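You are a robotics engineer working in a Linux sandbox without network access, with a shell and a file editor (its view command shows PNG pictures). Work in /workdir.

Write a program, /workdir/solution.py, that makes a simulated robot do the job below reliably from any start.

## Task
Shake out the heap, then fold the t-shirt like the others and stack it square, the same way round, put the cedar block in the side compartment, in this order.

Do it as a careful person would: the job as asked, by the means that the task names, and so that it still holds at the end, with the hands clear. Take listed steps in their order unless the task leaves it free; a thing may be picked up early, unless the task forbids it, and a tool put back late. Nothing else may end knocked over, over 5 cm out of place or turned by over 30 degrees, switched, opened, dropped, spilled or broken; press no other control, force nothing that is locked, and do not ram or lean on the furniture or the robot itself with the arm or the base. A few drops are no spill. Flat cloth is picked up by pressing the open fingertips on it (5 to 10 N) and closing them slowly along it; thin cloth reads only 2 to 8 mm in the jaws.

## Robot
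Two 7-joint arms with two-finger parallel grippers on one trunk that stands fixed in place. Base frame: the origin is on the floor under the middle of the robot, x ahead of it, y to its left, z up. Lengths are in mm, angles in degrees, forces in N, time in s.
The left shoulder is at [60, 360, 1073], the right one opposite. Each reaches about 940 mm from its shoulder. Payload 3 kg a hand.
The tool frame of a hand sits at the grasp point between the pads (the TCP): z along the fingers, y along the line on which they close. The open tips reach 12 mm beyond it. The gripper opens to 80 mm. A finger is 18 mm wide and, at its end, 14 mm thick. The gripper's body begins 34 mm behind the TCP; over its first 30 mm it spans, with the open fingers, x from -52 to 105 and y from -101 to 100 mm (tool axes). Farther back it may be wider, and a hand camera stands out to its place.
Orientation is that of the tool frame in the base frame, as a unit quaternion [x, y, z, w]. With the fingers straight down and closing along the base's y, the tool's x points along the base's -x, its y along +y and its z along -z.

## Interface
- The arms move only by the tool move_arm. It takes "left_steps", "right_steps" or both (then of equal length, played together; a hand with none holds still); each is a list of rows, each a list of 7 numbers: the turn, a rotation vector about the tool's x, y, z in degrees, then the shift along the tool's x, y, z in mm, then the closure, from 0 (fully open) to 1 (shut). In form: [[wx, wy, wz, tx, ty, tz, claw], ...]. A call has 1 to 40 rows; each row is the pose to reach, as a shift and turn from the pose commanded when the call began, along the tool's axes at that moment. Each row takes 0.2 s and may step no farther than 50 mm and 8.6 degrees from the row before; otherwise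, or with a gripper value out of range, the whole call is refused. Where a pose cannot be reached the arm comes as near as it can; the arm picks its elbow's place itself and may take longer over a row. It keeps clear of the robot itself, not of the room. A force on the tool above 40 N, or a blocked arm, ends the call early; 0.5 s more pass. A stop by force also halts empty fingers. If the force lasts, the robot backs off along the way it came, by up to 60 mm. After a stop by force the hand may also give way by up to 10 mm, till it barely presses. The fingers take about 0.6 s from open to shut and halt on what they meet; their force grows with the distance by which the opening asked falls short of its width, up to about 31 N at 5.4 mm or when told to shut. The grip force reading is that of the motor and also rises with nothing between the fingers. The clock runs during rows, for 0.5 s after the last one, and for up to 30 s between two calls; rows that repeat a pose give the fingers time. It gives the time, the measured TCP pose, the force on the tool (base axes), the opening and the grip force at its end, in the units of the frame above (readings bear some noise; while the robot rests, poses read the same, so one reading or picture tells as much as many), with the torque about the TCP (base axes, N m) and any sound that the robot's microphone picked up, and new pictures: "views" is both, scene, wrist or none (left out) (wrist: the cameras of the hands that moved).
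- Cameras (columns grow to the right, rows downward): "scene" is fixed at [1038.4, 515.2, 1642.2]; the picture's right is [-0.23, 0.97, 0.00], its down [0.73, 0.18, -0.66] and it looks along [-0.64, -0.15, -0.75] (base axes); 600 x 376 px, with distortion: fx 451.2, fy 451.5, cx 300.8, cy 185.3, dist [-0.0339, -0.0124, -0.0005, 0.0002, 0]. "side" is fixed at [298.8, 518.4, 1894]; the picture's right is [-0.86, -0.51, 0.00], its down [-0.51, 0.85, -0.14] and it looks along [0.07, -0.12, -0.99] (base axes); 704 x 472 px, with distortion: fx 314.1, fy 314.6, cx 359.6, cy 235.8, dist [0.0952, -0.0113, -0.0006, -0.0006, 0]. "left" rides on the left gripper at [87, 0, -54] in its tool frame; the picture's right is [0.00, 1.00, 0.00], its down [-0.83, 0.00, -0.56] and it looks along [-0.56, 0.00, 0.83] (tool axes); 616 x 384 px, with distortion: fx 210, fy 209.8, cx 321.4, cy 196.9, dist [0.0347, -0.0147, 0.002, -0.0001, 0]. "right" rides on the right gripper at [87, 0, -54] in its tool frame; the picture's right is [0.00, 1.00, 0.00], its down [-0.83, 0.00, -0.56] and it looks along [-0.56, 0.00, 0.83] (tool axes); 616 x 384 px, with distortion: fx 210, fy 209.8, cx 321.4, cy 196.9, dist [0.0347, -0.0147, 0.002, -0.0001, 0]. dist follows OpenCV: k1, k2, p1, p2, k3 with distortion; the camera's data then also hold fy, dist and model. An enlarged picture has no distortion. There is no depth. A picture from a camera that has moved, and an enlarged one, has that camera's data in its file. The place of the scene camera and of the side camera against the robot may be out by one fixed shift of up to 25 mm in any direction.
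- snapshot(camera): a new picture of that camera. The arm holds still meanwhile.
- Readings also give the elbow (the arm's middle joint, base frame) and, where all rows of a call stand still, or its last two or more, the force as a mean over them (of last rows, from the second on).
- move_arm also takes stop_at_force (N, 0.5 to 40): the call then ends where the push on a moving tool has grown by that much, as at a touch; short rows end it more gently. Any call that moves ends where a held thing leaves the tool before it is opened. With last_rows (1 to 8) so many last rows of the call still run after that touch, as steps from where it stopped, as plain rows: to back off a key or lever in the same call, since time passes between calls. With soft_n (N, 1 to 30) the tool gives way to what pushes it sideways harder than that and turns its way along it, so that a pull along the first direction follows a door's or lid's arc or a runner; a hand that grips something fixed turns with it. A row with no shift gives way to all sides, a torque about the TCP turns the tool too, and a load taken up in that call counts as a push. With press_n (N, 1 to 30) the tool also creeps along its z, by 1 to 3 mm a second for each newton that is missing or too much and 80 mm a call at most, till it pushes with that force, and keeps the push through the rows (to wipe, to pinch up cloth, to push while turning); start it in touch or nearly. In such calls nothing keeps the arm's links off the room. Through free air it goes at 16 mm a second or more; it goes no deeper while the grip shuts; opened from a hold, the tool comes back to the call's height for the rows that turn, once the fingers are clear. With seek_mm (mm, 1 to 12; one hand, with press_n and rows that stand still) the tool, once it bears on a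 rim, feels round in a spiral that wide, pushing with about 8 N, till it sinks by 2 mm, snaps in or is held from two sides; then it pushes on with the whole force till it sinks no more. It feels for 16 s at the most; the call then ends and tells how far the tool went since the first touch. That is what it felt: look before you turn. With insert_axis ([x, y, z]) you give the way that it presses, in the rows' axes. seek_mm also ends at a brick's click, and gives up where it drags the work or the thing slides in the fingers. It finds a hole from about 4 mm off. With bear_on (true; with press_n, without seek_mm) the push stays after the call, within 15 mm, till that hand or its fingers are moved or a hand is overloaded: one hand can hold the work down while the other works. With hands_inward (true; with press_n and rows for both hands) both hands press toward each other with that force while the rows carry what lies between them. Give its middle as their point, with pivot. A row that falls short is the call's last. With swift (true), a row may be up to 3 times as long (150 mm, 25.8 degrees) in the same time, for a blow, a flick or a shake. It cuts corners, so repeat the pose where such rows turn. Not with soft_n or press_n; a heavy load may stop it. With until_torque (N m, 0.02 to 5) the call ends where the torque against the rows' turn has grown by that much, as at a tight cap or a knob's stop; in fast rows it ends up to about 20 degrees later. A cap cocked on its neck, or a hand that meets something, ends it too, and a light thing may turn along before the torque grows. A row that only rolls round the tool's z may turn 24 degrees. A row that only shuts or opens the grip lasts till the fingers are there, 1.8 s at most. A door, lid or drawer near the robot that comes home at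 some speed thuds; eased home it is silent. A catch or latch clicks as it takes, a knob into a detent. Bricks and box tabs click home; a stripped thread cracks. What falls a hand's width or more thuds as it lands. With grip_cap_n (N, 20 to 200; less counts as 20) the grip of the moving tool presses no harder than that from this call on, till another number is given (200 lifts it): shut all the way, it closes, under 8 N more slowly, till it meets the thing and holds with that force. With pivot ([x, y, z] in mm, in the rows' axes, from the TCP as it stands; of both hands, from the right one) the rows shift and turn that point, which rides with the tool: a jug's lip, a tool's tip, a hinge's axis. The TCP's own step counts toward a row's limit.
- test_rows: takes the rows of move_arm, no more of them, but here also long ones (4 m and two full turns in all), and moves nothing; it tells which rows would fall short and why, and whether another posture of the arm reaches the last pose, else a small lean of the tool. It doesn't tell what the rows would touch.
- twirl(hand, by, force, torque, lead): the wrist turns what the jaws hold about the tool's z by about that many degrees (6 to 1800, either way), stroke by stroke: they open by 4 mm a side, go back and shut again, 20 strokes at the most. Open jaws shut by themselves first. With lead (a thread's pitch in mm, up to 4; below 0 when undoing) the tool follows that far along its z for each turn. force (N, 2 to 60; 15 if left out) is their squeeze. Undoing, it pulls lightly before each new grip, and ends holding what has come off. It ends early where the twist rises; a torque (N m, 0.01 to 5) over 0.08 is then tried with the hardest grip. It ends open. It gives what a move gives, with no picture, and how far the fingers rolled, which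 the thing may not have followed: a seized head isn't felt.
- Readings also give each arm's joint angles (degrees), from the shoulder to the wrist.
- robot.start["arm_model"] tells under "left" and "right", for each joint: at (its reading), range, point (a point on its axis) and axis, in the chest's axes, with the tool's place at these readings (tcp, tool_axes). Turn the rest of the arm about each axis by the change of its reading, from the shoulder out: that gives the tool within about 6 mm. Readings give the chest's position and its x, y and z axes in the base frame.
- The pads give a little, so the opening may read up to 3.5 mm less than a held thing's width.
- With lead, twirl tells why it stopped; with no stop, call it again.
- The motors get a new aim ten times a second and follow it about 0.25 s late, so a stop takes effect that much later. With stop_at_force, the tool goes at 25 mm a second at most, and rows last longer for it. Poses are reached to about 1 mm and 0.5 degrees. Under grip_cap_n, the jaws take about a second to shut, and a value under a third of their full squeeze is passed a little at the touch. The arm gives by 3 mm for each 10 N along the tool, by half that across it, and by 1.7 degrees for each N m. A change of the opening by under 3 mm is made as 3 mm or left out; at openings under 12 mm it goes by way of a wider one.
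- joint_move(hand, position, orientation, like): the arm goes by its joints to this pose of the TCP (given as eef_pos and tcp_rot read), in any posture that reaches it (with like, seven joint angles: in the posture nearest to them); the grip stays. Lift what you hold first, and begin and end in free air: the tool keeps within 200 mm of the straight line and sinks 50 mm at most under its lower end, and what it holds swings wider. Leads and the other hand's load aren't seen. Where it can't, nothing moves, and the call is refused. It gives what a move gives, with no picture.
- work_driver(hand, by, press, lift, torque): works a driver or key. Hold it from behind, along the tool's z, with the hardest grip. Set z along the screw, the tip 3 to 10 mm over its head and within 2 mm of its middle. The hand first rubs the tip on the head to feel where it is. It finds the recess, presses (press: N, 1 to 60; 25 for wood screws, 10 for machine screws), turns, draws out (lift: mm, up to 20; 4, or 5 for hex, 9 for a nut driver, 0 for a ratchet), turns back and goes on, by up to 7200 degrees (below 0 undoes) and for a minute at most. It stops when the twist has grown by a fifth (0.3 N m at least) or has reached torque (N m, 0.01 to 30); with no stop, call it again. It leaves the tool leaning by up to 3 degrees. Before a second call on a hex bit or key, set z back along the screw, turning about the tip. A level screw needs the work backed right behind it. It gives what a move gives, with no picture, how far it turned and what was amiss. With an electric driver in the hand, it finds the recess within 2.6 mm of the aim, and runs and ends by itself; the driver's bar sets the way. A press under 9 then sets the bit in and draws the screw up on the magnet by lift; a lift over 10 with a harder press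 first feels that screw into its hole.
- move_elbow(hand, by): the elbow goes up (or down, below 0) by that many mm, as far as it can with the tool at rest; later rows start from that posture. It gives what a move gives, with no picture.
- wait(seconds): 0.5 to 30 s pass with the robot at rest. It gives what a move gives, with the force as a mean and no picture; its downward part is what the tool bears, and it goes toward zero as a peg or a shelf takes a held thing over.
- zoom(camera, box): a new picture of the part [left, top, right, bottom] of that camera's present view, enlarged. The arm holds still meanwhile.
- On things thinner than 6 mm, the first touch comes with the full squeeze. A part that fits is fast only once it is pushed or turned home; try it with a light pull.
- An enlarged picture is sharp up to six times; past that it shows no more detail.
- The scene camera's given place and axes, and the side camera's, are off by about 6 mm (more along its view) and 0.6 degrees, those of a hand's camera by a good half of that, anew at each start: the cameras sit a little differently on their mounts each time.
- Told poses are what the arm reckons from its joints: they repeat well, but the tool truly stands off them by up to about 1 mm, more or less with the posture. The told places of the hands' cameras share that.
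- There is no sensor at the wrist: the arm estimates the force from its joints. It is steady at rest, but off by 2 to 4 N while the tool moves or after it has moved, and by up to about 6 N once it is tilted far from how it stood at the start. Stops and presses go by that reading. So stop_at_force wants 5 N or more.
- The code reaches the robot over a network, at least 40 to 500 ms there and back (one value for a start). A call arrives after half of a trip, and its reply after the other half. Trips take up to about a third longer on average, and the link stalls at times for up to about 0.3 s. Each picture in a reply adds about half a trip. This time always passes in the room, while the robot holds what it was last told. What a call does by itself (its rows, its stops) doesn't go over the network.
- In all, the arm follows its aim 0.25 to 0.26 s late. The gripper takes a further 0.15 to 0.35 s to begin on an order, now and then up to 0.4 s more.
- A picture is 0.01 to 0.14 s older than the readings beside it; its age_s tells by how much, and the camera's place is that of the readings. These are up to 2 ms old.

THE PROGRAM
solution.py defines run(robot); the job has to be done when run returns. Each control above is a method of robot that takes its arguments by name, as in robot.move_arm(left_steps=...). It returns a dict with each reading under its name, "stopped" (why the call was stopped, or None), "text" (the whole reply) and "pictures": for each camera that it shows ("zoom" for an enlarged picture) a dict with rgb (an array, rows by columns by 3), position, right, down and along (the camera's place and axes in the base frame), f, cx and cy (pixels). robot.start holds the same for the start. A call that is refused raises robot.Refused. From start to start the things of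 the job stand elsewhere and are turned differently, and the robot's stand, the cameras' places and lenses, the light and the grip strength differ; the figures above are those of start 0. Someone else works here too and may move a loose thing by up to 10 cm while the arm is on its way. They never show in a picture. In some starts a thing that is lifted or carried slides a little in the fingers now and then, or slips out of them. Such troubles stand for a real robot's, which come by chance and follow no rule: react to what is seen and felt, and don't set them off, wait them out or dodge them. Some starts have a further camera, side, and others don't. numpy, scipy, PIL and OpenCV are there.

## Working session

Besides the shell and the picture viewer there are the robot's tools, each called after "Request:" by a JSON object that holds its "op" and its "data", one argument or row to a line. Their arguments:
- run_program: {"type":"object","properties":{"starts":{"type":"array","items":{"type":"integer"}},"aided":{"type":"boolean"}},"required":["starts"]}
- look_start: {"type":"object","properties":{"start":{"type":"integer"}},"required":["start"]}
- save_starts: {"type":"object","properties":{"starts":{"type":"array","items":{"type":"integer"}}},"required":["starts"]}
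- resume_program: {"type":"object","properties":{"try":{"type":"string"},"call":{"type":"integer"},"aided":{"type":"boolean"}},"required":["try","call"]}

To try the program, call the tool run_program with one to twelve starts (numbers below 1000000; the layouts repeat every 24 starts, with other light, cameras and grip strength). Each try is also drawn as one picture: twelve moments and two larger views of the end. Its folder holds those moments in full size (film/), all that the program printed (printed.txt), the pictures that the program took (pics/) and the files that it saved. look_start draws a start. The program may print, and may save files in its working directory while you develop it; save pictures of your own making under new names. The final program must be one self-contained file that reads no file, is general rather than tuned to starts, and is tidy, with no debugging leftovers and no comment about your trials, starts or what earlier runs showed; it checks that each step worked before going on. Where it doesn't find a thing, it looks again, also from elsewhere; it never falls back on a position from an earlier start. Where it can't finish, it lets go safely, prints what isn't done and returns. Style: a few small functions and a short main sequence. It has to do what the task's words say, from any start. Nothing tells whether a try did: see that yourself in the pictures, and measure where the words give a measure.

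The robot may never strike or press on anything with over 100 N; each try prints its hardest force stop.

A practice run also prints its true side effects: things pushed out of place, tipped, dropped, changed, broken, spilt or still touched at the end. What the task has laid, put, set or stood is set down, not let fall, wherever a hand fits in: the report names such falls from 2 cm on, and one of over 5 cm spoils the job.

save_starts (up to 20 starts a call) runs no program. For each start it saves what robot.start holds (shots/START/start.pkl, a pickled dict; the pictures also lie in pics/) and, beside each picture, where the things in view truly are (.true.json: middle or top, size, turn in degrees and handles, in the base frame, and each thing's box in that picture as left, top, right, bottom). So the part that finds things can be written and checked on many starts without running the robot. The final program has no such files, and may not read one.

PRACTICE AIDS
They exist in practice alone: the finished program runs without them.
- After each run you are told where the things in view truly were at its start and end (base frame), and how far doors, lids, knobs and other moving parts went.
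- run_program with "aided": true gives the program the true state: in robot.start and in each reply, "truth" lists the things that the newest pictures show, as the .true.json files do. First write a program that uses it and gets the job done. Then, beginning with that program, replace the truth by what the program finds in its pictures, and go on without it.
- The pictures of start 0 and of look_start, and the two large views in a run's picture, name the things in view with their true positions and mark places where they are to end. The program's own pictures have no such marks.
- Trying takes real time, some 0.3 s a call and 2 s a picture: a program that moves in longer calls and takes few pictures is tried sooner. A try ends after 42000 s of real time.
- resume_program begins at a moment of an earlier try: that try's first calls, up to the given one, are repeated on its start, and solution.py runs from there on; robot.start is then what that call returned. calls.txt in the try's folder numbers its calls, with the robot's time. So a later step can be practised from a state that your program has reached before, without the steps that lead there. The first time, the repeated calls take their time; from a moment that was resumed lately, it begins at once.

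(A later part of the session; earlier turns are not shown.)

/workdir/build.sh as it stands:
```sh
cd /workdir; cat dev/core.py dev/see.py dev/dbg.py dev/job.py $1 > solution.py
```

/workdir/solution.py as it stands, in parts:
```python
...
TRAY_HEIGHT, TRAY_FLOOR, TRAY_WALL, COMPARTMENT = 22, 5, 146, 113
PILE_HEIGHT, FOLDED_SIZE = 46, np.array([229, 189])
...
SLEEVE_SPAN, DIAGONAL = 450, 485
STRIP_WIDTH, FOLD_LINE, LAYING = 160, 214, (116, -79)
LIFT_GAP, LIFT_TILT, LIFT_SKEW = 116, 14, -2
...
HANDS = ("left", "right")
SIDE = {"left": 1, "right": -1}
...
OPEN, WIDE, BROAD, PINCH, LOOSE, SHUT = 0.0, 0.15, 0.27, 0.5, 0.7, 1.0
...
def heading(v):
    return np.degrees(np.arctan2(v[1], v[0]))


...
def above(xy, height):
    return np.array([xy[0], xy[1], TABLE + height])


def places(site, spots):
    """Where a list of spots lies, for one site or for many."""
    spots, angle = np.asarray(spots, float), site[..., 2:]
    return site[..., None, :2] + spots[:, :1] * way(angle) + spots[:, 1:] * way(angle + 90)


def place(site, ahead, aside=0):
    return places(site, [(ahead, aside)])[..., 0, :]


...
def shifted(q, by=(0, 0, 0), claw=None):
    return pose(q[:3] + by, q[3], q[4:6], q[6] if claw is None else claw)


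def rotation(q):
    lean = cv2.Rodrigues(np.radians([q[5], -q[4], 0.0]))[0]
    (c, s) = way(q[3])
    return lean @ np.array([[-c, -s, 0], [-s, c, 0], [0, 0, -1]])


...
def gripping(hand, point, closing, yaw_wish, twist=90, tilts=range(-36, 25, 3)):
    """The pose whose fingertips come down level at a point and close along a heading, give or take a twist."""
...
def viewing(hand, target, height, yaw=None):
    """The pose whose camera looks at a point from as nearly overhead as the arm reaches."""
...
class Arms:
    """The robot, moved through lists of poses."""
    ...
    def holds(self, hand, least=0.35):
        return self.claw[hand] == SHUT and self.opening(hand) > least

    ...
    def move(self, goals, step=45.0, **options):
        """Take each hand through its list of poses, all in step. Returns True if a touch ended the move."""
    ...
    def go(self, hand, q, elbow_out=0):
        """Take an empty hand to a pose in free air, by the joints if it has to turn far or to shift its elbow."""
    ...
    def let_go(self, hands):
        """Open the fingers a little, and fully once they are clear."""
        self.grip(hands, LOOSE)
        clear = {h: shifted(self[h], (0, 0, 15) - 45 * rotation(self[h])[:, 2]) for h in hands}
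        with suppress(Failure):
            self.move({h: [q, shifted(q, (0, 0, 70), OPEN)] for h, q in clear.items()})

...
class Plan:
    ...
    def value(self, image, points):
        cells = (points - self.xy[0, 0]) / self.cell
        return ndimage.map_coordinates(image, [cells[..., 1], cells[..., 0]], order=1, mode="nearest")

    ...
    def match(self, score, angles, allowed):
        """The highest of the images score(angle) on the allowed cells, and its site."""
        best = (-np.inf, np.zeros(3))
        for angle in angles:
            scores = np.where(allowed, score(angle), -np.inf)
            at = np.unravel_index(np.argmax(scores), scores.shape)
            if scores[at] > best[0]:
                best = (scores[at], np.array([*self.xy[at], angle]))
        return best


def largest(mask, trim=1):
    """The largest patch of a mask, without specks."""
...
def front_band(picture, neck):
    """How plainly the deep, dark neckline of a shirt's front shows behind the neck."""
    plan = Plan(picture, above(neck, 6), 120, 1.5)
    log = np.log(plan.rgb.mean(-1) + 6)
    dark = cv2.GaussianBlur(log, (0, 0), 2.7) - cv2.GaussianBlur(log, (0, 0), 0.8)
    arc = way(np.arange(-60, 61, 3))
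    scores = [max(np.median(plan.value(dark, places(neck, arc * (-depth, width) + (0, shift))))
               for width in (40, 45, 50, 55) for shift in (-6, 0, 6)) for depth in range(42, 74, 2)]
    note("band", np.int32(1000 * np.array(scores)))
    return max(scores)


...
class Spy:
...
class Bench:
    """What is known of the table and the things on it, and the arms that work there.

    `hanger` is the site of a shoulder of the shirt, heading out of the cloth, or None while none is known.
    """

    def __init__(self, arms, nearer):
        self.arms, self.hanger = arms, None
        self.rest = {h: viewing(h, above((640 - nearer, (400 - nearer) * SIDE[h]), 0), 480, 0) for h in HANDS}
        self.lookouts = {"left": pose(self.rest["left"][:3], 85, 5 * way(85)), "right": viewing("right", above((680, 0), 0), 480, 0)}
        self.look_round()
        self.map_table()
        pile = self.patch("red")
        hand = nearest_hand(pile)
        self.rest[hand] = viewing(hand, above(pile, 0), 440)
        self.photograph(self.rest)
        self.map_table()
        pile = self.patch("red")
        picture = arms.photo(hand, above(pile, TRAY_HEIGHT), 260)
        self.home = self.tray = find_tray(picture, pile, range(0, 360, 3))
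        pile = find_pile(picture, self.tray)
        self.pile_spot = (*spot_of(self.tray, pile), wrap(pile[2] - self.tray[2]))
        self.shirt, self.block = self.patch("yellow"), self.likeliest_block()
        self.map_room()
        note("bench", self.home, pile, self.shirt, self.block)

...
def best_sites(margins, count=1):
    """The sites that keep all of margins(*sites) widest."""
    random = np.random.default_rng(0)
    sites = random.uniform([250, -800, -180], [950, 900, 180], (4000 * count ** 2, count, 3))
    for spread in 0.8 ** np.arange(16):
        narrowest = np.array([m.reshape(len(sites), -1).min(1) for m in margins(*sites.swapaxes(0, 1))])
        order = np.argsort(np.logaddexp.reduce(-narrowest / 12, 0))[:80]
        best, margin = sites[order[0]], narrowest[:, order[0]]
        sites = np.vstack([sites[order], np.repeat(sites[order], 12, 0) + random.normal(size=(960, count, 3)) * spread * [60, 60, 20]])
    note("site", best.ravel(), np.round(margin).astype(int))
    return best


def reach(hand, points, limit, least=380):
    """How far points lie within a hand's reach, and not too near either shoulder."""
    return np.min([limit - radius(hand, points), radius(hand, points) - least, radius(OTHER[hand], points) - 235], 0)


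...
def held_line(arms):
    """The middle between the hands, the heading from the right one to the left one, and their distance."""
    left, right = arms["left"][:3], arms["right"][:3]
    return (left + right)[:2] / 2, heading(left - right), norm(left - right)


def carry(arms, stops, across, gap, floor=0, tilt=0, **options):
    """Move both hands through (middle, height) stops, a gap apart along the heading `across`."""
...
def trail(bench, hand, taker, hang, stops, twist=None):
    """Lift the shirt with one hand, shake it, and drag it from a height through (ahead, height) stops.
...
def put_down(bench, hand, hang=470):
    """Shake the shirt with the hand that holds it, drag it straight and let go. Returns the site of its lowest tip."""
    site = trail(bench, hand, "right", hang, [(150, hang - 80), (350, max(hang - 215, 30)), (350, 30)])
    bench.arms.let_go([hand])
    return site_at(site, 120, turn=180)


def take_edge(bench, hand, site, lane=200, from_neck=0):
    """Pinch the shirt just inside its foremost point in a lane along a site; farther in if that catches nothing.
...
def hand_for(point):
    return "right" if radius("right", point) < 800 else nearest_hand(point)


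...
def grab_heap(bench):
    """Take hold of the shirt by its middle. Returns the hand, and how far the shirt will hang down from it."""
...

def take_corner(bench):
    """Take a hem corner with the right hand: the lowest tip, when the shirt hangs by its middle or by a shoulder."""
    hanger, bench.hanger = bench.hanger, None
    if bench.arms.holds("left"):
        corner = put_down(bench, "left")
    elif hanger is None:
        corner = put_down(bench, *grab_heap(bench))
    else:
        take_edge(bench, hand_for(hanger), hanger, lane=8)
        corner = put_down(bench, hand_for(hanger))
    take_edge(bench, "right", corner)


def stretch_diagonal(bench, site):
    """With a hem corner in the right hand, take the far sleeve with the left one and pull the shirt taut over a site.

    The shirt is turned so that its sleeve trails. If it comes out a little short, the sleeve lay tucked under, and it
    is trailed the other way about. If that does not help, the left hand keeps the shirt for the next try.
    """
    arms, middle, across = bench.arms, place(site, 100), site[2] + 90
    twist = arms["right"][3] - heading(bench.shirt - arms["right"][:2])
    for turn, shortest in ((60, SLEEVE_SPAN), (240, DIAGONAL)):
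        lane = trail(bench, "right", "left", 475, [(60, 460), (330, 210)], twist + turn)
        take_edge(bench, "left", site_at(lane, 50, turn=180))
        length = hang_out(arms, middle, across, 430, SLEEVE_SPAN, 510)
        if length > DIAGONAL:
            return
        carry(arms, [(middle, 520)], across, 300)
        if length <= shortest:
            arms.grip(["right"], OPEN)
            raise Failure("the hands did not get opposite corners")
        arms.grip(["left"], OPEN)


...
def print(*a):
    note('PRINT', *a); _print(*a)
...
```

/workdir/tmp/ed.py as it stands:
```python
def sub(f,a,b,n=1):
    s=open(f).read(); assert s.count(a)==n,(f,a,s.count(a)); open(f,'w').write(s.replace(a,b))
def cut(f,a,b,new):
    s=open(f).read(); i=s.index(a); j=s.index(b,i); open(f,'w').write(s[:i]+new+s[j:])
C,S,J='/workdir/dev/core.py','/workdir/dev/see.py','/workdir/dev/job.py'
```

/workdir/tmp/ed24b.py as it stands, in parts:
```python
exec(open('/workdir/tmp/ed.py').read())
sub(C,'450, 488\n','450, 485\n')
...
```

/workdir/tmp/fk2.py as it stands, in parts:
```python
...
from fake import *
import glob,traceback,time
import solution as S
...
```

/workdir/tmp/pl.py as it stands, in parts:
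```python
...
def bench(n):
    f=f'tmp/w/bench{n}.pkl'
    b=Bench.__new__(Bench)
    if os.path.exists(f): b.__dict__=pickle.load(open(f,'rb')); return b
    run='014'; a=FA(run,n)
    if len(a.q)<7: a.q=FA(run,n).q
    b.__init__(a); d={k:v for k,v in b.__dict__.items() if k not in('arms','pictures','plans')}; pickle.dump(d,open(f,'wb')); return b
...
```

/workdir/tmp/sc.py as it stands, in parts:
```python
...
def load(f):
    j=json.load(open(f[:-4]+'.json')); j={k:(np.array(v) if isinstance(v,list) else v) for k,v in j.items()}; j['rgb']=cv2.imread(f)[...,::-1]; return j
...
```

```bash
cd /workdir; python3 - <<'E'
exec(open('/workdir/tmp/ed.py').read())
cut(J,'def take_corner(bench):','def stretch_diagonal','''def take_corner(bench):
    """Take a hem corner with the right hand: the lowest tip, when the shirt hangs by its middle or by a shoulder."""
    arms, hanger, bench.hanger, sleeve = bench.arms, bench.hanger, None, -70
    if arms.holds("left"):
        corner = put_down(bench, "left")
    elif hanger is None:
        corner, sleeve = put_down(bench, *grab_heap(bench)), 60
    else:
        take_edge(bench, hand_for(hanger), hanger, lane=8)
        corner = put_down(bench, hand_for(hanger))
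    take_edge(bench, "right", corner)
    bench.twist = arms["right"][3] - heading(bench.shirt - arms["right"][:2]) + sleeve


''')
sub(J,'''    twist = arms["right"][3] - heading(bench.shirt - arms["right"][:2])
    for turn, shortest in ((60, SLEEVE_SPAN), (240, DIAGONAL)):
        lane = trail(bench, "right", "left", 475, [(60, 460), (330, 210)], twist + turn)
''','''    for turn, shortest in ((0, SLEEVE_SPAN), (180, DIAGONAL)):
        lane = trail(bench, "right", "left", 475, [(60, 460), (330, 210)], bench.twist + turn)
''')
sub(J,'''or None while none is known.
    """''','''or None while none is known.
    `twist` is the right hand's yaw against the way it drags the shirt by a hem corner, so that the far sleeve trails.
    """''')
sub(J,'self.arms, self.hanger = arms, None','self.arms, self.hanger, self.twist = arms, None, 0')
E
cat > dev/w25t.py <<'E'


FILM = False
def check_hold(arms, hands): pass
def run(robot):
    robot = Spy(robot); arms = Arms(robot)
    sets = [((605.8, 151.3, 41.5), (330, 555, -7)), ((605.8, 151.3, 41.5), (318, 565, -2)), ((605.8, 151.3, 41.5), (335, 520, -15))]
    for fold, pile in sets:
        fold = np.array(fold, float); pile = np.array(pile, float); dz = 130
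        for h in ('right', 'left'): arms.go(h, viewing(h, above((640, 400 * SIDE[h]), 0), 480, 0))
        poses = {h: shifted(gripping(h, above(place(fold, 0, SIDE[h] * LIFT_GAP / 2), 30), fold[2], fold[2] - 90 * SIDE[h], 10, range(LIFT_TILT, 24, 3)), claw=WIDE) for h in HANDS}
        for h in HANDS: arms.go(h, shifted(poses[h], -130 * rotation(poses[h])[:, 2]), 30)
        arms.move({h: [shifted(poses[h], (0, 0, 90) + 13 * rotation(poses[h])[:, 2], SHUT)] for h in HANDS}, step=35)
        try:
            top = PILE_HEIGHT + FOLD_LINE; across = pile[2] + 90 + LIFT_SKEW
            here, now, gap = held_line(arms)
            first, last = (place(pile, ahead, -4) for ahead in LAYING)
            carry(arms, [(here, top + 30)], now, gap + 3, tilt=LIFT_TILT, step=30)
            carry(arms, [(first, top + 25)] * 3, across, gap + 3, tilt=LIFT_TILT, step=30)
            print('first', held_line(arms), first)
            carry(arms, [(first, top + 5)] * 2 + [(last, PILE_HEIGHT + 30)], across, gap + 3, TRAY_HEIGHT, LIFT_TILT, step=25)
            print('last', held_line(arms), last, [np.int32(arms.reply[h + '_joint angles']).tolist() for h in HANDS], arms['right'])
            arms.let_go(HANDS)
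        except Exception as e:
            print('carry FAIL', str(e)[:200])
    for h in ('right', 'left'): arms.go(h, viewing(h, above((640, 400 * SIDE[h]), 0), 480, 0))
E
sh build.sh dev/w25t.py; cp solution.py tmp/sol_w25t.py; cat tmp/pm.py | head -30; python3 - <<'E'
import json,glob
for s in (0,3):
    for t in json.load(open(glob.glob(f'/workdir/shots/{s}/pics/*scene.true.json')[0])) if glob.glob(f'/workdir/shots/{s}/pics/*scene.true.json') else []:
        print(s, str(t)[:170])
E
ls shots/3 shots/3/pics
```

```text
import sys,os; sys.path[:0]=['/workdir','/workdir/tmp']
os.chdir('/workdir/tmp/w')
from fake import *
import glob
import solution as S
from solution import *
from builtins import print
def pics(d):
    return [list(pickle.load(open(f,'rb'))['pictures'].values())[0] for f in sorted(glob.glob(d+'/[0-9][0-9][0-9]_*.pkl'))[:9]]
class F(Fake):
    def __init__(s,n,d):
        Fake.__init__(s,pickle.load(open(f'/workdir/shots/{n%24}/start.pkl','rb')),None); s.q=pics(d)
    def nxt(s): return s.q.pop(0) if len(s.q)>1 else s.q[0]
    def snapshot(s,camera): return dict(pictures={camera:s.nxt()})
    def zoom(s,camera,box): return dict(pictures={'zoom':s.nxt()})
    def move_arm(s,**k):
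        r=Fake.move_arm(s,**k); r['stopped']=None; return r
def bench_of(spec):
    run,n=spec.split(':'); f=f'/workdir/tmp/b_{run}_{n}.pkl'
    if os.path.exists(f): return pickle.load(open(f,'rb'))
    S.note=lambda *a:None
    b=Bench(Arms(F(int(n),f'/workdir/runs/{run}_start{n}')),0)
    rgb=np.zeros(b.plan.rgb.shape,np.uint8); best=np.full(rgb.shape[:2],1e9)
    for p,pic in zip(b.plans,b.pictures):
        dd=np.where(p.seen,norm(p.xy-pic['position'][:2]),1e9); m=dd<best; rgb[m]=p.rgb[m]; best[m]=dd[m]
    b.rgb=rgb; b.arms=b.plans=b.pictures=None
    for k in('rgb','tint','yellow','red','wood','seen'): setattr(b.plan,k,None)
    pickle.dump(b,open(f,'wb')); return b
if __name__=='__main__':
  ims=[]
0 time_s
0 things
3 time_s
3 things
shots/3:
pics
start.pkl

shots/3/pics:
000_left.json
000_left.png
000_left.true.json
000_right.json
000_right.png
000_right.true.json
000_scene.json
000_scene.png
000_scene.true.json
000_side.json
000_side.png
000_side.true.json
```

```bash
cd /workdir; python3 - <<'E'
import json,glob
for s in (0,3):
    for t in json.load(open(f'/workdir/shots/{s}/pics/000_side.true.json'))['things']:
        print(s, t['name'], t.get('centre'), t.get('size'), t.get('top_z'))
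E
```

```text
0 yellow t-shirt [767.0, 113.0, 806.0] None 853.0
0 cedar block [512.0, 281.0, 791.0] [34.0, 70.0, 22.0] None
0 side compartment None [60.0, 284.0] None
3 yellow t-shirt [762.0, 104.0, 806.0] None 853.0
3 cedar block [480.0, 340.0, 791.0] [34.0, 70.0, 22.0] None
3 side compartment None [60.0, 284.0] None
3 checked napkin [603.0, 366.0, 803.0] None 839.0
3 battery [622.0, 566.0, 805.0] [26.0, 26.0, 50.0] None
3 battery [654.0, 534.0, 805.0] [26.0, 26.0, 50.0] None
3 rechargeable battery [665.0, 608.0, 805.0] [26.0, 26.0, 50.0] None
3 rechargeable battery [697.0, 576.0, 805.0] [26.0, 26.0, 50.0] None
3 sorting table middle drawer [432.0, 574.0, 683.0] None None
3 battery [728.0, 544.0, 805.0] [26.0, 26.0, 50.0] None
```

Request:
{"op": "run_program", "data": {
  "starts": [219],
  "aided": true
}}

```text
start 219: the program ran to its end; ended at 115 s after 44 calls; force stops 0; side effects: none; picture: runs/025_start219/film.png
truly, at the start (base frame, mm): yellow t-shirt middle [762.0, 104.0, 806.0], its own corners (two of the hem, then the upper outer ends) [[745.0, 96.0, 781.0], [809.0, 78.0, 781.0], [849.0, 66.0, 785.0], [664.0, 112.0, 781.0]], the middle of its top edge [841.0, 20.0, 781.0], 24% lying open; cedar block middle [480.0, 340.0, 791.0], turned -51.0 degrees; side compartment top [187.0, 825.0, 785.0], turned -40.0 degrees; checked napkin middle [603.0, 366.0, 803.0], its own corners [[689.0, 407.0, 807.0], [666.0, 330.0, 796.0], [649.0, 302.0, 794.0], [524.0, 344.0, 780.0]], 25% lying open; battery middle [622.0, 566.0, 805.0], turned -3.0 degrees; battery middle [654.0, 534.0, 805.0], turned -154.0 degrees; rechargeable battery middle [665.0, 608.0, 805.0], turned -26.0 degrees; sorting table middle drawer middle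 [432.0, 574.0, 683.0], slid to 0.0 (shut 0.0, open 288.0); rechargeable battery middle [697.0, 576.0, 805.0], turned -135.0 degrees
truly, at the end (base frame, mm): yellow t-shirt middle [762.0, 104.0, 806.0], its own corners (two of the hem, then the upper outer ends) [[745.0, 96.0, 781.0], [809.0, 78.0, 781.0], [849.0, 66.0, 785.0], [664.0, 112.0, 781.0]], the middle of its top edge [841.0, 20.0, 781.0], 24% lying open; cedar block middle [480.0, 340.0, 791.0], turned -51.0 degrees; side compartment top [187.0, 825.0, 785.0], turned -40.0 degrees; checked napkin middle [603.0, 366.0, 803.0], its own corners [[689.0, 407.0, 807.0], [666.0, 330.0, 796.0], [649.0, 302.0, 794.0], [524.0, 344.0, 780.0]], 25% lying open; battery middle [654.0, 534.0, 805.0], turned -154.0 degrees; battery middle [728.0, 544.0, 805.0], turned -112.0 degrees; coin saucer middle [799.0, 431.0, 789.0], turned 135.0 degrees; battery middle [622.0, 566.0, 805.0], turned -3.0 degrees; rechargeable battery middle [697.0, 576.0, 805.0], turned -135.0 degrees; rechargeable battery middle [665.0, 608.0, 805.0], turned -26.0 degrees; photo slide middle [841.0, 290.0, 781.0], turned -46.0 degrees
truly, parts that move: sorting table middle drawer slides from 0 (shut) to 288 (open) mm: 0 at the start, 0 to 0 on the way, 0 at the end; sorting table right drawer slides from 0 (shut) to 288 (open) mm: 0 at the start, 0 to 0 on the way, 0 at the end; viewer switch turns from 0 (shut) to 60 (open) degrees: 0 at the start, 0 to 0 on the way, 0 at the end
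first (array([443.4, 536.6]), np.float64(81.82642589431235), np.float64(111.83823138801864)) [444.6 536.9]
last (array([251.8, 560.8]), np.float64(81.09288419523986), np.float64(113.6782301058562)) [251.1 560.7] [[-12, -9, -44, 163, 0, 32, -156], [60, 74, 33, 50, -35, 28, 8]] [243.  504.6 856.1  79.5   0.1  34.6   1. ]
first (array([430.4, 547.9]), np.float64(86.39477052403319), np.float64(111.34617191443984)) [433.8 557. ]
last (array([238.9, 564. ]), np.float64(85.79764678761542), np.float64(111.90156388540775)) [238.9 563.8] [[-9, -11, -51, 164, -4, 31, -150], [58, 78, 41, 47, -42, 31, 3]] [234.8 508.2 856.3  85.4  -1.7  34.8   1. ]
first (array([446.5, 487. ]), np.float64(72.48449499308559), np.float64(114.3010061198063)) [446.  486.1]
last (array([257.4, 536.2]), np.float64(72.77176830012391), np.float64(114.12033122980328)) [257.7 536.6] [[-12, -9, -38, 165, -1, 32, -156], [61, 65, 23, 64, -26, 20, 14]] [240.5 481.7 856.7  73.7   1.6  34.5   1. ]
```

```bash
cd /workdir; cut -c1-330 runs/025_start219/log.txt | tail -48
```

```text
  #1 snapshot left [[745, 96, 781], [809, 78, 781], [849, 66, 785], [664, 112, 781]] [841  20 781] 0.24 853.0
  #2 snapshot right [[745, 96, 781], [809, 78, 781], [849, 66, 785], [664, 112, 781]] [841  20 781] 0.24 853.0
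  #3 t=2.7 (9) 6 R[ 676 -399 1183] F[2 2 1] o80.0 j[  7  26 -16  64   5 108  -7] 
  #4 t=4.6 (14) 4 L[ 677  398 1183] F[1 1 2] o80.0 j[-10  26  10  64  -5 108  -1] 
  #5 t=7.9 (23) joint_move L[547 218 936] F[1 0 0] o80.0 j[-53   4  69 143  10  24 -42] 
  #6 t=9.4 (29) 1 L[546 218 936] F[1 0 0] o68.0 j[-53   4  69 143  10  24 -43] 
  #7 t=12.4 (39) joint_move R[665  84 936] F[0 0 1] o80.0 j[  7  55  43  68 -21  69 -88] 
  #8 t=13.9 (44) 1 R[665  84 936] F[0 0 1] o68.0 j[  7  55  43  68 -21  69 -88] 
  #9 t=15.6 (52) 2 L[570 193 887] F[ 1 -1  1] o0.0 j[-34  19  48 138 -17  18 -22] R[643 111 887] F[1 1 0] o0.0 j[  9  57  41  71 -23  63 -85] 
  #10 t=17.7 (59) 7 L[ 569  193 1070] F[1 0 0] o0.0 j[-45 -17  59 132  31  46 -54] R[ 644  109 1069] F[0 1 0] o0.0 j[  0  39  49  81 -17  57 -85] 
  #11 t=22.8 (74) 21 L[ 451  592 1065] F[0 1 0] o0.0 j[ -52  -12   16  132   15   68 -142] R[ 435  481 1064] F[3 1 0] o0.0 j[ 54  61  23  49 -25  21  -5] 
  #12 t=27.8 (93) 13 L[261 617 857] F[1 0 1] o0.0 j[ -12   -9  -45  164    0   32 -156] R[243 505 856] F[0 2 1] o0.0 j[ 60  75  33  50 -35  29   8] 
  #13 t=29.2 (98) 1 L[261 617 858] F[1 0 0] o24.0 j[ -12   -9  -44  163    0   32 -156] R[243 505 856] F[-1  1  1] o24.0 j[ 60  75  34  50 -35  29   8] 
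  #14 t=32.6 (108) 4 L[261 626 987] F[0 0 0] o80.0 j[   3  -48  -59  155  -34   68 -126] R[243 479 978] F[2 1 2] o80.0 j[ 50  59  43  67 -41  33  14] 
  #15 t=36.3 (119) joint_move R[ 677 -398 1182] F[ 0 -1  2] o80.0 j[  0  26  -4  64   0 108  -4] 
  #16 t=40.1 (131) joint_move L[ 677  398 1182] F[1 1 2] o80.0 j[  2  26  -7  63   1 108  -5] 
  #17 t=43.4 (141) joint_move L[547 219 936] F[1 0 1] o80.0 j[-53   4  68 143  10  24 -43] 
  #18 t=44.9 (147) 1 L[546 218 936] F[0 0 0] o68.0 j[-53   4  68 143  10  24 -43] 
  #19 t=47.8 (157) joint_move R[665  85 936] F[1 0 2] o80.0 j[  7  55  43  68 -22  69 -88] 
  #20 t=49.3 (163) 1 R[665  84 936] F[0 2 2] o68.0 j[  6  55  43  68 -21  69 -88] 
  #21 t=51.7 (171) 2 L[569 192 887] F[0 0 0] o0.0 j[-33  19  48 138 -17  18 -21] R[642 110 887] F[0 0 2] o0.0 j[  9  57  42  72 -23  63 -86] 
  #22 t=53.9 (178) 7 L[ 568  194 1071] F[0 1 0] o0.0 j[-46 -17  60 132  32  46 -54] R[ 644  109 1070] F[0 1 2] o0.0 j[  0  39  49  81 -18  57 -86] 
  #23 t=58.9 (196) 21 L[ 434  603 1065] F[0 1 0] o0.0 j[ -52  -14   14  133   15   67 -139] R[ 427  492 1067] F[ 2  2 -1] o0.0 j[ 55  64  23  48 -26  14 -10] 
  #24 t=64.1 (215) 13 L[252 619 865] F[ 1 -1  2] o0.0 j[ -10  -13  -50  164   -6   34 -148] R[236 508 855] F[1 1 1] o0.0 j[ 58  78  40  48 -43  31   4]  left hand out of reach, approached as far as the arm can: row 13 (row 13: the arm would meet the other arm; short by 14.0 mm and 0.0 degrees)
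  #25 t=65.1 (220) 1 L[243 620 856] F[ 1 -1  1] o0.0 j[ -10  -11  -52  165   -4   32 -150] R[235 508 856] F[0 1 3] o0.0 j[ 58  78  41  48 -42  31   3] 
  #26 t=66.6 (225) 1 L[243 620 856] F[1 0 1] o24.0 j[ -10  -11  -51  165   -5   32 -150] R[235 508 856] F[0 1 3] o24.0 j[ 58  78  41  48 -42  31   3] 
  #27 t=70.0 (234) 4 L[242 629 985] F[0 0 0] o79.8 j[   0  -50  -59  156  -35   69 -122] R[236 482 978] F[ 1 -1  1] o80.0 j[ 46  64  52  65 -50  36  11] 
  #28 t=72.8 (243) joint_move R[ 676 -399 1184] F[2 1 2] o80.0 j[ -1  26  -3  63   0 108  -4] 
  #29 t=76.7 (253) joint_move L[ 677  397 1182] F[1 0 2] o79.8 j[  2  26  -8  64   2 108  -5] 
  #30 t=79.9 (264) joint_move L[546 218 936] F[1 0 0] o79.8 j[-54   4  69 143   9  24 -42] 
  #31 t=81.5 (269) 1 L[546 218 936] F[0 0 0] o67.8 j[-54   4  70 143  11  24 -43] 
  #32 t=84.4 (279) joint_move R[665  85 936] F[2 0 2] o80.0 j[  7  55  43  68 -21  69 -88] 
  #33 t=85.9 (283) 1 R[665  84 936] F[2 0 2] o68.0 j[  7  55  43  68 -21  69 -88] 
  #34 t=87.8 (288) 2 L[569 193 888] F[2 1 0] o0.0 j[-34  19  48 138 -17  19 -22] R[642 109 888] F[1 1 2] o0.0 j[  9  57  41  72 -23  63 -85] 
  #35 t=90.0 (295) 7 L[ 568  194 1070] F[ 1  0 -1] o0.0 j[-45 -17  59 132  32  46 -54] R[ 644  108 1069] F[ 0  1 -1] o0.0 j[  0  39  49  82 -17  56 -86] 
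  #36 t=94.4 (309) 18 L[ 464  542 1065] F[0 1 0] o0.0 j[ -49  -14   20  133   16   68 -144] R[ 429  432 1064] F[ 1  0 -2] o0.0 j[ 51  51  24  57 -23  40   1] 
  #37 t=99.1 (321) 13 L[274 591 857] F[1 0 1] o0.0 j[ -13  -10  -39  165   -1   33 -156] R[240 482 857] F[2 1 1] o0.0 j[ 62  65  23  64 -26  21  14] 
  #38 t=100.5 (326) 1 L[274 591 857] F[1 0 1] o24.0 j[ -13  -10  -39  165   -1   33 -156] R[240 482 857] F[2 1 1] o24.0 j[ 62  65  23  64 -26  21  14] 
  #39 t=102.8 (333) 4 L[275 595 891] F[ 1 -1  1] o64.0 j[   9  -29  -67  162  -31   46 -134] R[238 468 894] F[-1  0  3] o64.0 j[ 60  58  24  73 -27  19  16] stopped in row 3 (left hand): the arm was blocked (arm near the other arm); the commanded pose is now the meas left hand out of reach, approached as far as the arm can: row 
  #41 t=105.3 (339) joint_move R[238 467 894] F[-2  0  0] o80.0 j[ 41  75  60  69 -76  35  34] 
  #42 t=107.2 (345) 3 L[276 599 986] F[1 1 1] o79.6 j[   0  -42  -51  157  -27   66 -133] R[240 456 978] F[0 0 1] o79.8 j[ 37  67  64  73 -70  41  33] 
  #43 t=110.6 (355) joint_move R[ 678 -399 1183] F[-1  2  1] o79.8 j[  0  26  -4  64   0 108  -4] 
  #44 t=114.6 (367) joint_move L[ 677  397 1182] F[1 0 1] o79.6 j[  1  26  -5  64   1 108  -5] 
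```

```bash
cd /workdir; cat > final.py <<'E'
import re
s=''.join(open(f'/workdir/dev/{f}.py').read() for f in ('core','see','job'))
s=re.sub(r'(?m)^ *note\(.*\)\n','',s)
a='        best, margin = sites[order[0]], narrowest[:, order[0]]\n'; assert a in s
s=s.replace(a,'')
a='    return best\n\n\ndef reach('; assert a in s
s=s.replace(a,'    return sites[0]\n\n\ndef reach(')
a='''    scores = [max(np.median(plan.value(dark, places(neck, arc * (-depth, width) + (0, shift))))
               for width in (40, 45, 50, 55) for shift in (-6, 0, 6)) for depth in range(42, 74, 2)]
    return max(scores)
'''; assert a in s
s=s.replace(a,'''    return max(np.median(plan.value(dark, places(neck, arc * (-depth, width) + (0, shift))))
               for depth, width, shift in product(range(42, 74, 2), (40, 45, 50, 55), (-6, 0, 6)))
''')
assert 'note' not in s and 'traceback' not in s and 'truth' not in s
open('/workdir/solution.py','w').write(s)
E
python3 final.py; wc solution.py; python3 -m pyflakes solution.py 2>&1 | head; awk 'length>125' solution.py | wc -l; awk '{print length}' solution.py | sort -n | tail -3; cat tmp/fk2.py | head -70
```

```text
 1282  7799 62122 solution.py
python3.13: No module named pyflakes
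9
133
135
135
import sys,os; sys.path[:0]=['/workdir','/workdir/tmp']
os.chdir('/workdir/tmp/w')
from fake import *
import glob,traceback,time
import solution as S
from solution import *
from builtins import print
from o1 import frame
def pic(n,k): return list(pickle.load(open(sorted(glob.glob(f'/workdir/runs/014_start{n}/{k:03d}_*.pkl'))[0],'rb'))['pictures'].values())[0]
class F(Fake):
    def __init__(s,n):
        st=pickle.load(open(f'/workdir/shots/{n%24}/start.pkl','rb')); Fake.__init__(s,st,None); s.q=[pic(n,k) for k in(1,2,4,5,7,8,10,11,12)]; s.worst=[0,999,0,0]; s.big=False; s.arms=None
    def nxt(s): return s.q.pop(0) if len(s.q)>1 else s.q[0]
    def snapshot(s,camera): return dict(pictures={camera:s.nxt()})
    def zoom(s,camera,box): return dict(pictures={'zoom':s.nxt()})
    def move_arm(s,**k):
        r=Fake.move_arm(s,**k); r['stopped']=None
        if s.big:
            for h in HANDS:
                if s.st[h+'_opening']<5: s.st[h+'_opening']=r[h+'_opening']=70
        if len(s.q)==1:
          A=s.arms; old=A.reply; A.reply=r
          s.worst=[max(s.worst[0],*[span(h,A[h]) for h in HANDS]),min(s.worst[1],norm(A['left'][:3]-A['right'][:3])),min(s.worst[2],*[r[h+'_joint angles'][6] for h in HANDS]),max(s.worst[3],*[r[h+'_joint angles'][6] for h in HANDS])]; A.reply=old
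          if V: print('   ',*[np.int32(A2) for A2 in (Arms.__getitem__(type('x',(),dict(reply=r,claw=A.claw)),h) for h in HANDS)])
        return r
V=os.environ.get('V')
out=[]
real={k:getattr(S,k) for k in('find_tray','find_pile','carry','Cloth','lay_down','take_edge','fold_sides','fold_onto_pile','stow_block','Arms','Spy','Bench')}
def shape(site,poly):
    c=real['Cloth'].__new__(real['Cloth']); P=places(site,poly); o=P.min(0)-10
    m=cv2.fillPoly(np.zeros((600,600),np.uint8),[np.int32((P-o)/1.5)],1)
    e=cv2.findContours(m,cv2.RETR_EXTERNAL,cv2.CHAIN_APPROX_NONE)[0][0][:,0]
    c.points=np.argwhere(m)[:,::-1]*1.5+o; c.outline=e*1.5+o; return c
sym=lambda p:p+[(a,-b) for a,b in p[::-1]]
FLAT=sym([(190,0),(210,52),(160,220),(70,220),(50,150),(-205,150)]); STRIP=sym([(195,0),(215,52),(200,90),(-200,90)]); PACK=sym([(90,0),(112,52),(100,92),(-112,92)])
for n in map(int,sys.argv[1:]):
    out.clear(); t0=time.time(); st={}; TA=[int(x) for x in os.environ.get("TAUT","500").split(",")]
    for k,v in real.items(): setattr(S,k,v)
    k,o,a,ax=frame(n); R=F(n)
    def note(*x):
        if x[0]=='site':
            s=x[1].reshape(-1,3); out.append('  '+' '.join(str(np.int32([*((q[:2]-o)@ax.T)[::-1],wrap(q[2]-a)])) for q in s)+f' {x[2].min()} {x[2].clip(-99,99)}')
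        elif x[0] not in('blocks','tray','tip','taut'): out.append(' '.join(str(y) for y in x))
    S.note=note; S.Spy=lambda r:r
    def arms_(r): R.arms=real['Arms'](r); return R.arms
    S.Arms=arms_
    def bench_(arms,nearer):
        b=st['b']=real['Bench'](arms,nearer); S.find_tray=lambda p,near,ang: near; S.find_pile=lambda p,t: b.pile(t); return b
    S.Bench=bench_
    def take_edge(bench,hand,site,lane=200,from_neck=0):
        bench.look(site,200,8,hand); bench.shirt=place(site,-150); p=place(site,25); o_=azimuth(hand,p); pinch(bench.arms,{hand:gripping(hand,above(p,24),o_+90,o_)})
    S.take_edge=take_edge
    def carry(arms,stops,across,gap,*a,**k):
        if 'stop_at_force' in k: gap=(TA.pop(0) if len(TA)>1 else TA[0]) if gap==510 else {430:385}.get(gap,gap-25)
        real['carry'](arms,stops,across,gap,*a,**k)
    S.carry=carry
    def lay(arms,site,hang,low):
        real['lay_down'](arms,site,hang,low)
        if low<50: st['shape']=(np.array([*place(site,170),site[2]-90]),FLAT)
    S.lay_down=lay
    def fs(b,ends,strip): real['fold_sides'](b,ends,strip); st['shape']=(strip,STRIP)
    def fp(b,fold,pile):
        real['fold_onto_pile'](b,fold,pile); st['shape']=(pile,PACK)
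    def sb(b): R.big=True; out.append(f'route {block_route(b)}'); real['stow_block'](b)
    S.fold_sides=fs; S.fold_onto_pile=fp; S.stow_block=sb
    S.find_flat_shirt=lambda p,near:(.8,st['shape'][0]); S.front_band=lambda *a:.05
    S.Cloth=lambda p,c,s: shape(*st['shape']) if 'shape' in st else shape(np.array([*st['b'].shirt,0]),sym([(105,105),(-105,105)]))
    S.find_block0=None; S.locate_block=lambda b,h,H,yaw=None:(b.arms.go(h,viewing(h,above(b.block,22),H,yaw)),b.block)[1]
    try: S.run(R)
    except Exception: out.append(traceback.format_exc()[-700:])
```

```bash
cd /workdir; sed -i "s/real={k:getattr(S,k) for/real={k:getattr(S,k,None) for/" tmp/fk2.py; TAUT=470,470,420,500 python3 tmp/fk2.py 97 101 104 96 2>&1 | tail -30 | cut -c1-220; python3 - <<'E'
import ast,builtins,symtable
src=open('/workdir/solution.py').read(); t=ast.parse(src)
top={n.name for n in t.body if isinstance(n,(ast.FunctionDef,ast.ClassDef))}
for n in t.body:
    if isinstance(n,ast.Assign): top|={x.id for x in ast.walk(n) if isinstance(x,ast.Name) and isinstance(x.ctx,ast.Store)}
    if isinstance(n,(ast.Import,ast.ImportFrom)): top|={a.asname or a.name for a in n.names}
loads={x.id for x in ast.walk(t) if isinstance(x,ast.Name) and isinstance(x.ctx,ast.Load)}
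print('unused top',top-loads)
def walk(s):
    for y in s.get_symbols():
        if y.is_global() and y.get_name() not in top and not hasattr(builtins,y.get_name()): print('undefined',s.get_name(),y.get_name())
    for c in s.get_children(): walk(c)
walk(symtable.symtable(src,'s','exec'))
for f in ast.walk(t):
    if isinstance(f,ast.FunctionDef):
        st={x.id for x in ast.walk(f) if isinstance(x,ast.Name) and isinstance(x.ctx,ast.Store)}|{a.arg for a in f.args.args}
        ld={x.id for x in ast.walk(f) if isinstance(x,ast.Name) and isinstance(x.ctx,ast.Load)}
        if st-ld-{'_','self'}: print(f.name,st-ld)
attrs={x.attr for x in ast.walk(t) if isinstance(x,ast.Attribute) and isinstance(x.ctx,ast.Load)}
print('unused methods',[f.name for c in t.body if isinstance(c,ast.ClassDef) for f in c.body if isinstance(f,ast.FunctionDef) and f.name not in attrs])
E
awk 'length>125 {print FILENAME": "FNR": "$0}' solution.py; grep -n "#" solution.py | grep -v -- "-----"
```

```text
Beginning the shirt again: the hands did not get opposite corners.
97 A sim 305 cpu 30 worst [ 716  114 -134   75]
route ('left', array([587.16699591, 438.43382418, 371.5       ]), 5)
Beginning the shirt again: the hands did not get opposite corners.
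101 C sim 312 cpu 31 worst [ 707  114 -166   92]
route ('left', array([746.40211816, 511.92684691, 371.        ]), 5)
Beginning the shirt again: the hands did not get opposite corners.
104 B sim 320 cpu 25 worst [ 705  114 -129   99]
route ('left', array([560.21445616, 752.8363025 , 359.        ]), 5)
Beginning the shirt again: the hands did not get opposite corners.
96 I sim 325 cpu 22 worst [ 710  114 -193   96]
route ('left', array([133.49940713, 755.25401758, 410.5       ]), 5)
unused top set()
unused methods ['__init__', '__getitem__', '__init__', '__init__', '__init__']
solution.py: 498:     image = plan.shade(15) * ndimage.binary_erosion(ndimage.binary_closing(getattr(plan, colour), iterations=3), iterations=4)
solution.py: 542:             return plan.mean(image, lambda a, b: zone(a, b, np.maximum(abs(a) - BLOCK[0] / 2, abs(b) - BLOCK[1] / 2)), 55, angle)
solution.py: 543:         sides = [mean(edge, lambda a, b, out: np.exp(-(out / 2.5) ** 2) * (norm(np.dstack([(a - x) / 30, (b - y) / 14])) < 1))
solution.py: 562:         self.lookouts = {"left": pose(self.rest["left"][:3], 85, 5 * way(85)), "right": viewing("right", above((680, 0), 0), 480, 0)}
solution.py: 619:         return max(finds, key=lambda find: sum(max(s, 0) for s, site in finds if norm(site[:2] - find[1][:2]) < 25) + find[0])[1]
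solution.py: 695:         sites = np.vstack([sites[order], np.repeat(sites[order], 12, 0) + random.normal(size=(960, count, 3)) * spread * [60, 60, 20]])
solution.py: 721:         yield from (bench.room(places(site, grid((-45, run) if held_up else (0, run + 50), (-70, 70)))), bench.depth(tip) - 50)
solution.py: 858:     carry(arms, [(site[:2], hang + 10)] + [(site[:2], hang)] * 2 + [(place(site, hang - low), low)], across, gap - 5, step=35)
solution.py: 901:         edge = cloth.outline[np.argmax(ahead - 2 * np.maximum(abs(aside) - lane, 0) - 3 * bench.hindrance(hand, cloth.outline, level))]
```

```bash
cd /workdir; awk 'length>120 {print FNR": "$0}' solution.py
```

```text
352:         self.rgb = np.float32(cv2.remap(picture["rgb"], pixels, None, cv2.INTER_LINEAR, borderMode=cv2.BORDER_REPLICATE))
498:     image = plan.shade(15) * ndimage.binary_erosion(ndimage.binary_closing(getattr(plan, colour), iterations=3), iterations=4)
506:     return plan.match(lambda a: plan.mean(image, shirt_pattern, 320, a), range(0, 360, 3), norm(plan.xy - near[:2]) < 120)
542:             return plan.mean(image, lambda a, b: zone(a, b, np.maximum(abs(a) - BLOCK[0] / 2, abs(b) - BLOCK[1] / 2)), 55, angle)
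543:         sides = [mean(edge, lambda a, b, out: np.exp(-(out / 2.5) ** 2) * (norm(np.dstack([(a - x) / 30, (b - y) / 14])) < 1))
562:         self.lookouts = {"left": pose(self.rest["left"][:3], 85, 5 * way(85)), "right": viewing("right", above((680, 0), 0), 480, 0)}
619:         return max(finds, key=lambda find: sum(max(s, 0) for s, site in finds if norm(site[:2] - find[1][:2]) < 25) + find[0])[1]
652:         shortfalls = radius(hand, points) - 812, 25 - self.depth(points), 45 - self.room(points, tray=level < TRAY_HEIGHT)
695:         sites = np.vstack([sites[order], np.repeat(sites[order], 12, 0) + random.normal(size=(960, count, 3)) * spread * [60, 60, 20]])
720:         yield from (reach(holder, site[..., :2], 900), reach(holder, end, 900 if held_up else 910), reach(taker, tip, 810))
721:         yield from (bench.room(places(site, grid((-45, run) if held_up else (0, run + 50), (-70, 70)))), bench.depth(tip) - 50)
746:         yield from (apart(*tracks.values()) - 120, bench.room(places(site, cloth)), bench.depth(places(site, cloth)) + 60)
784:     """Press the open fingertips on cloth and close them along it; once more, wider, if they catch less than a thickness."""
858:     carry(arms, [(site[:2], hang + 10)] + [(site[:2], hang)] * 2 + [(place(site, hang - low), low)], across, gap - 5, step=35)
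864:     Its lowest tip trails behind. `twist` is the hand's yaw against the drag. Returns the site that the stops count from.
901:         edge = cloth.outline[np.argmax(ahead - 2 * np.maximum(abs(aside) - lane, 0) - 3 * bench.hindrance(hand, cloth.outline, level))]
1045:     site = plan_spread(bench, 1, 480, 200, grid((10, 120), (-110, 90)) + grid((120, 210), (-230, 220)), {"left": (40, 20)})
1078:     bottom = hem[np.argmin(abs(norm(hem - far_corner) - 139 - STRIP_WIDTH / 2) + 3 * np.maximum(42 - bench.depth(hem), 0))]
1086:     poses = {h: gripping(h, above(ends[h], 24), along + 90, azimuth(h, ends[h]) - 45 * SIDE[h] - turn / 2) for h in HANDS}
1090:     stops = [(315 - 1.5 * STRIP_WIDTH, 345)] * 3 + [(-20 - STRIP_WIDTH / 2, STRIP_WIDTH + 10), (STRIP_WIDTH / 2 - 5, 20)]
1105:     if abs(abs(edges) - STRIP_WIDTH / 2).max() > 18 or np.ptp(edges, axis=1).max() > 188 or abs(spot_of(fold, neck)[1]) > 18:
1114:     pinch(arms, {h: shifted(gripping(h, above(place(fold, 0, SIDE[h] * LIFT_GAP / 2), 30), fold[2], fold[2] - 90 * SIDE[h],
1115:                                      10, range(LIFT_TILT, 24, 3)), claw=WIDE) for h in HANDS}, thickness=4, elbow_out=30)
1222:     goal = min((site_at(bench.tray, COMPARTMENT + 3, aside, 90) for aside in (-60, 60)), key=lambda site: norm(site[:2]))
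```

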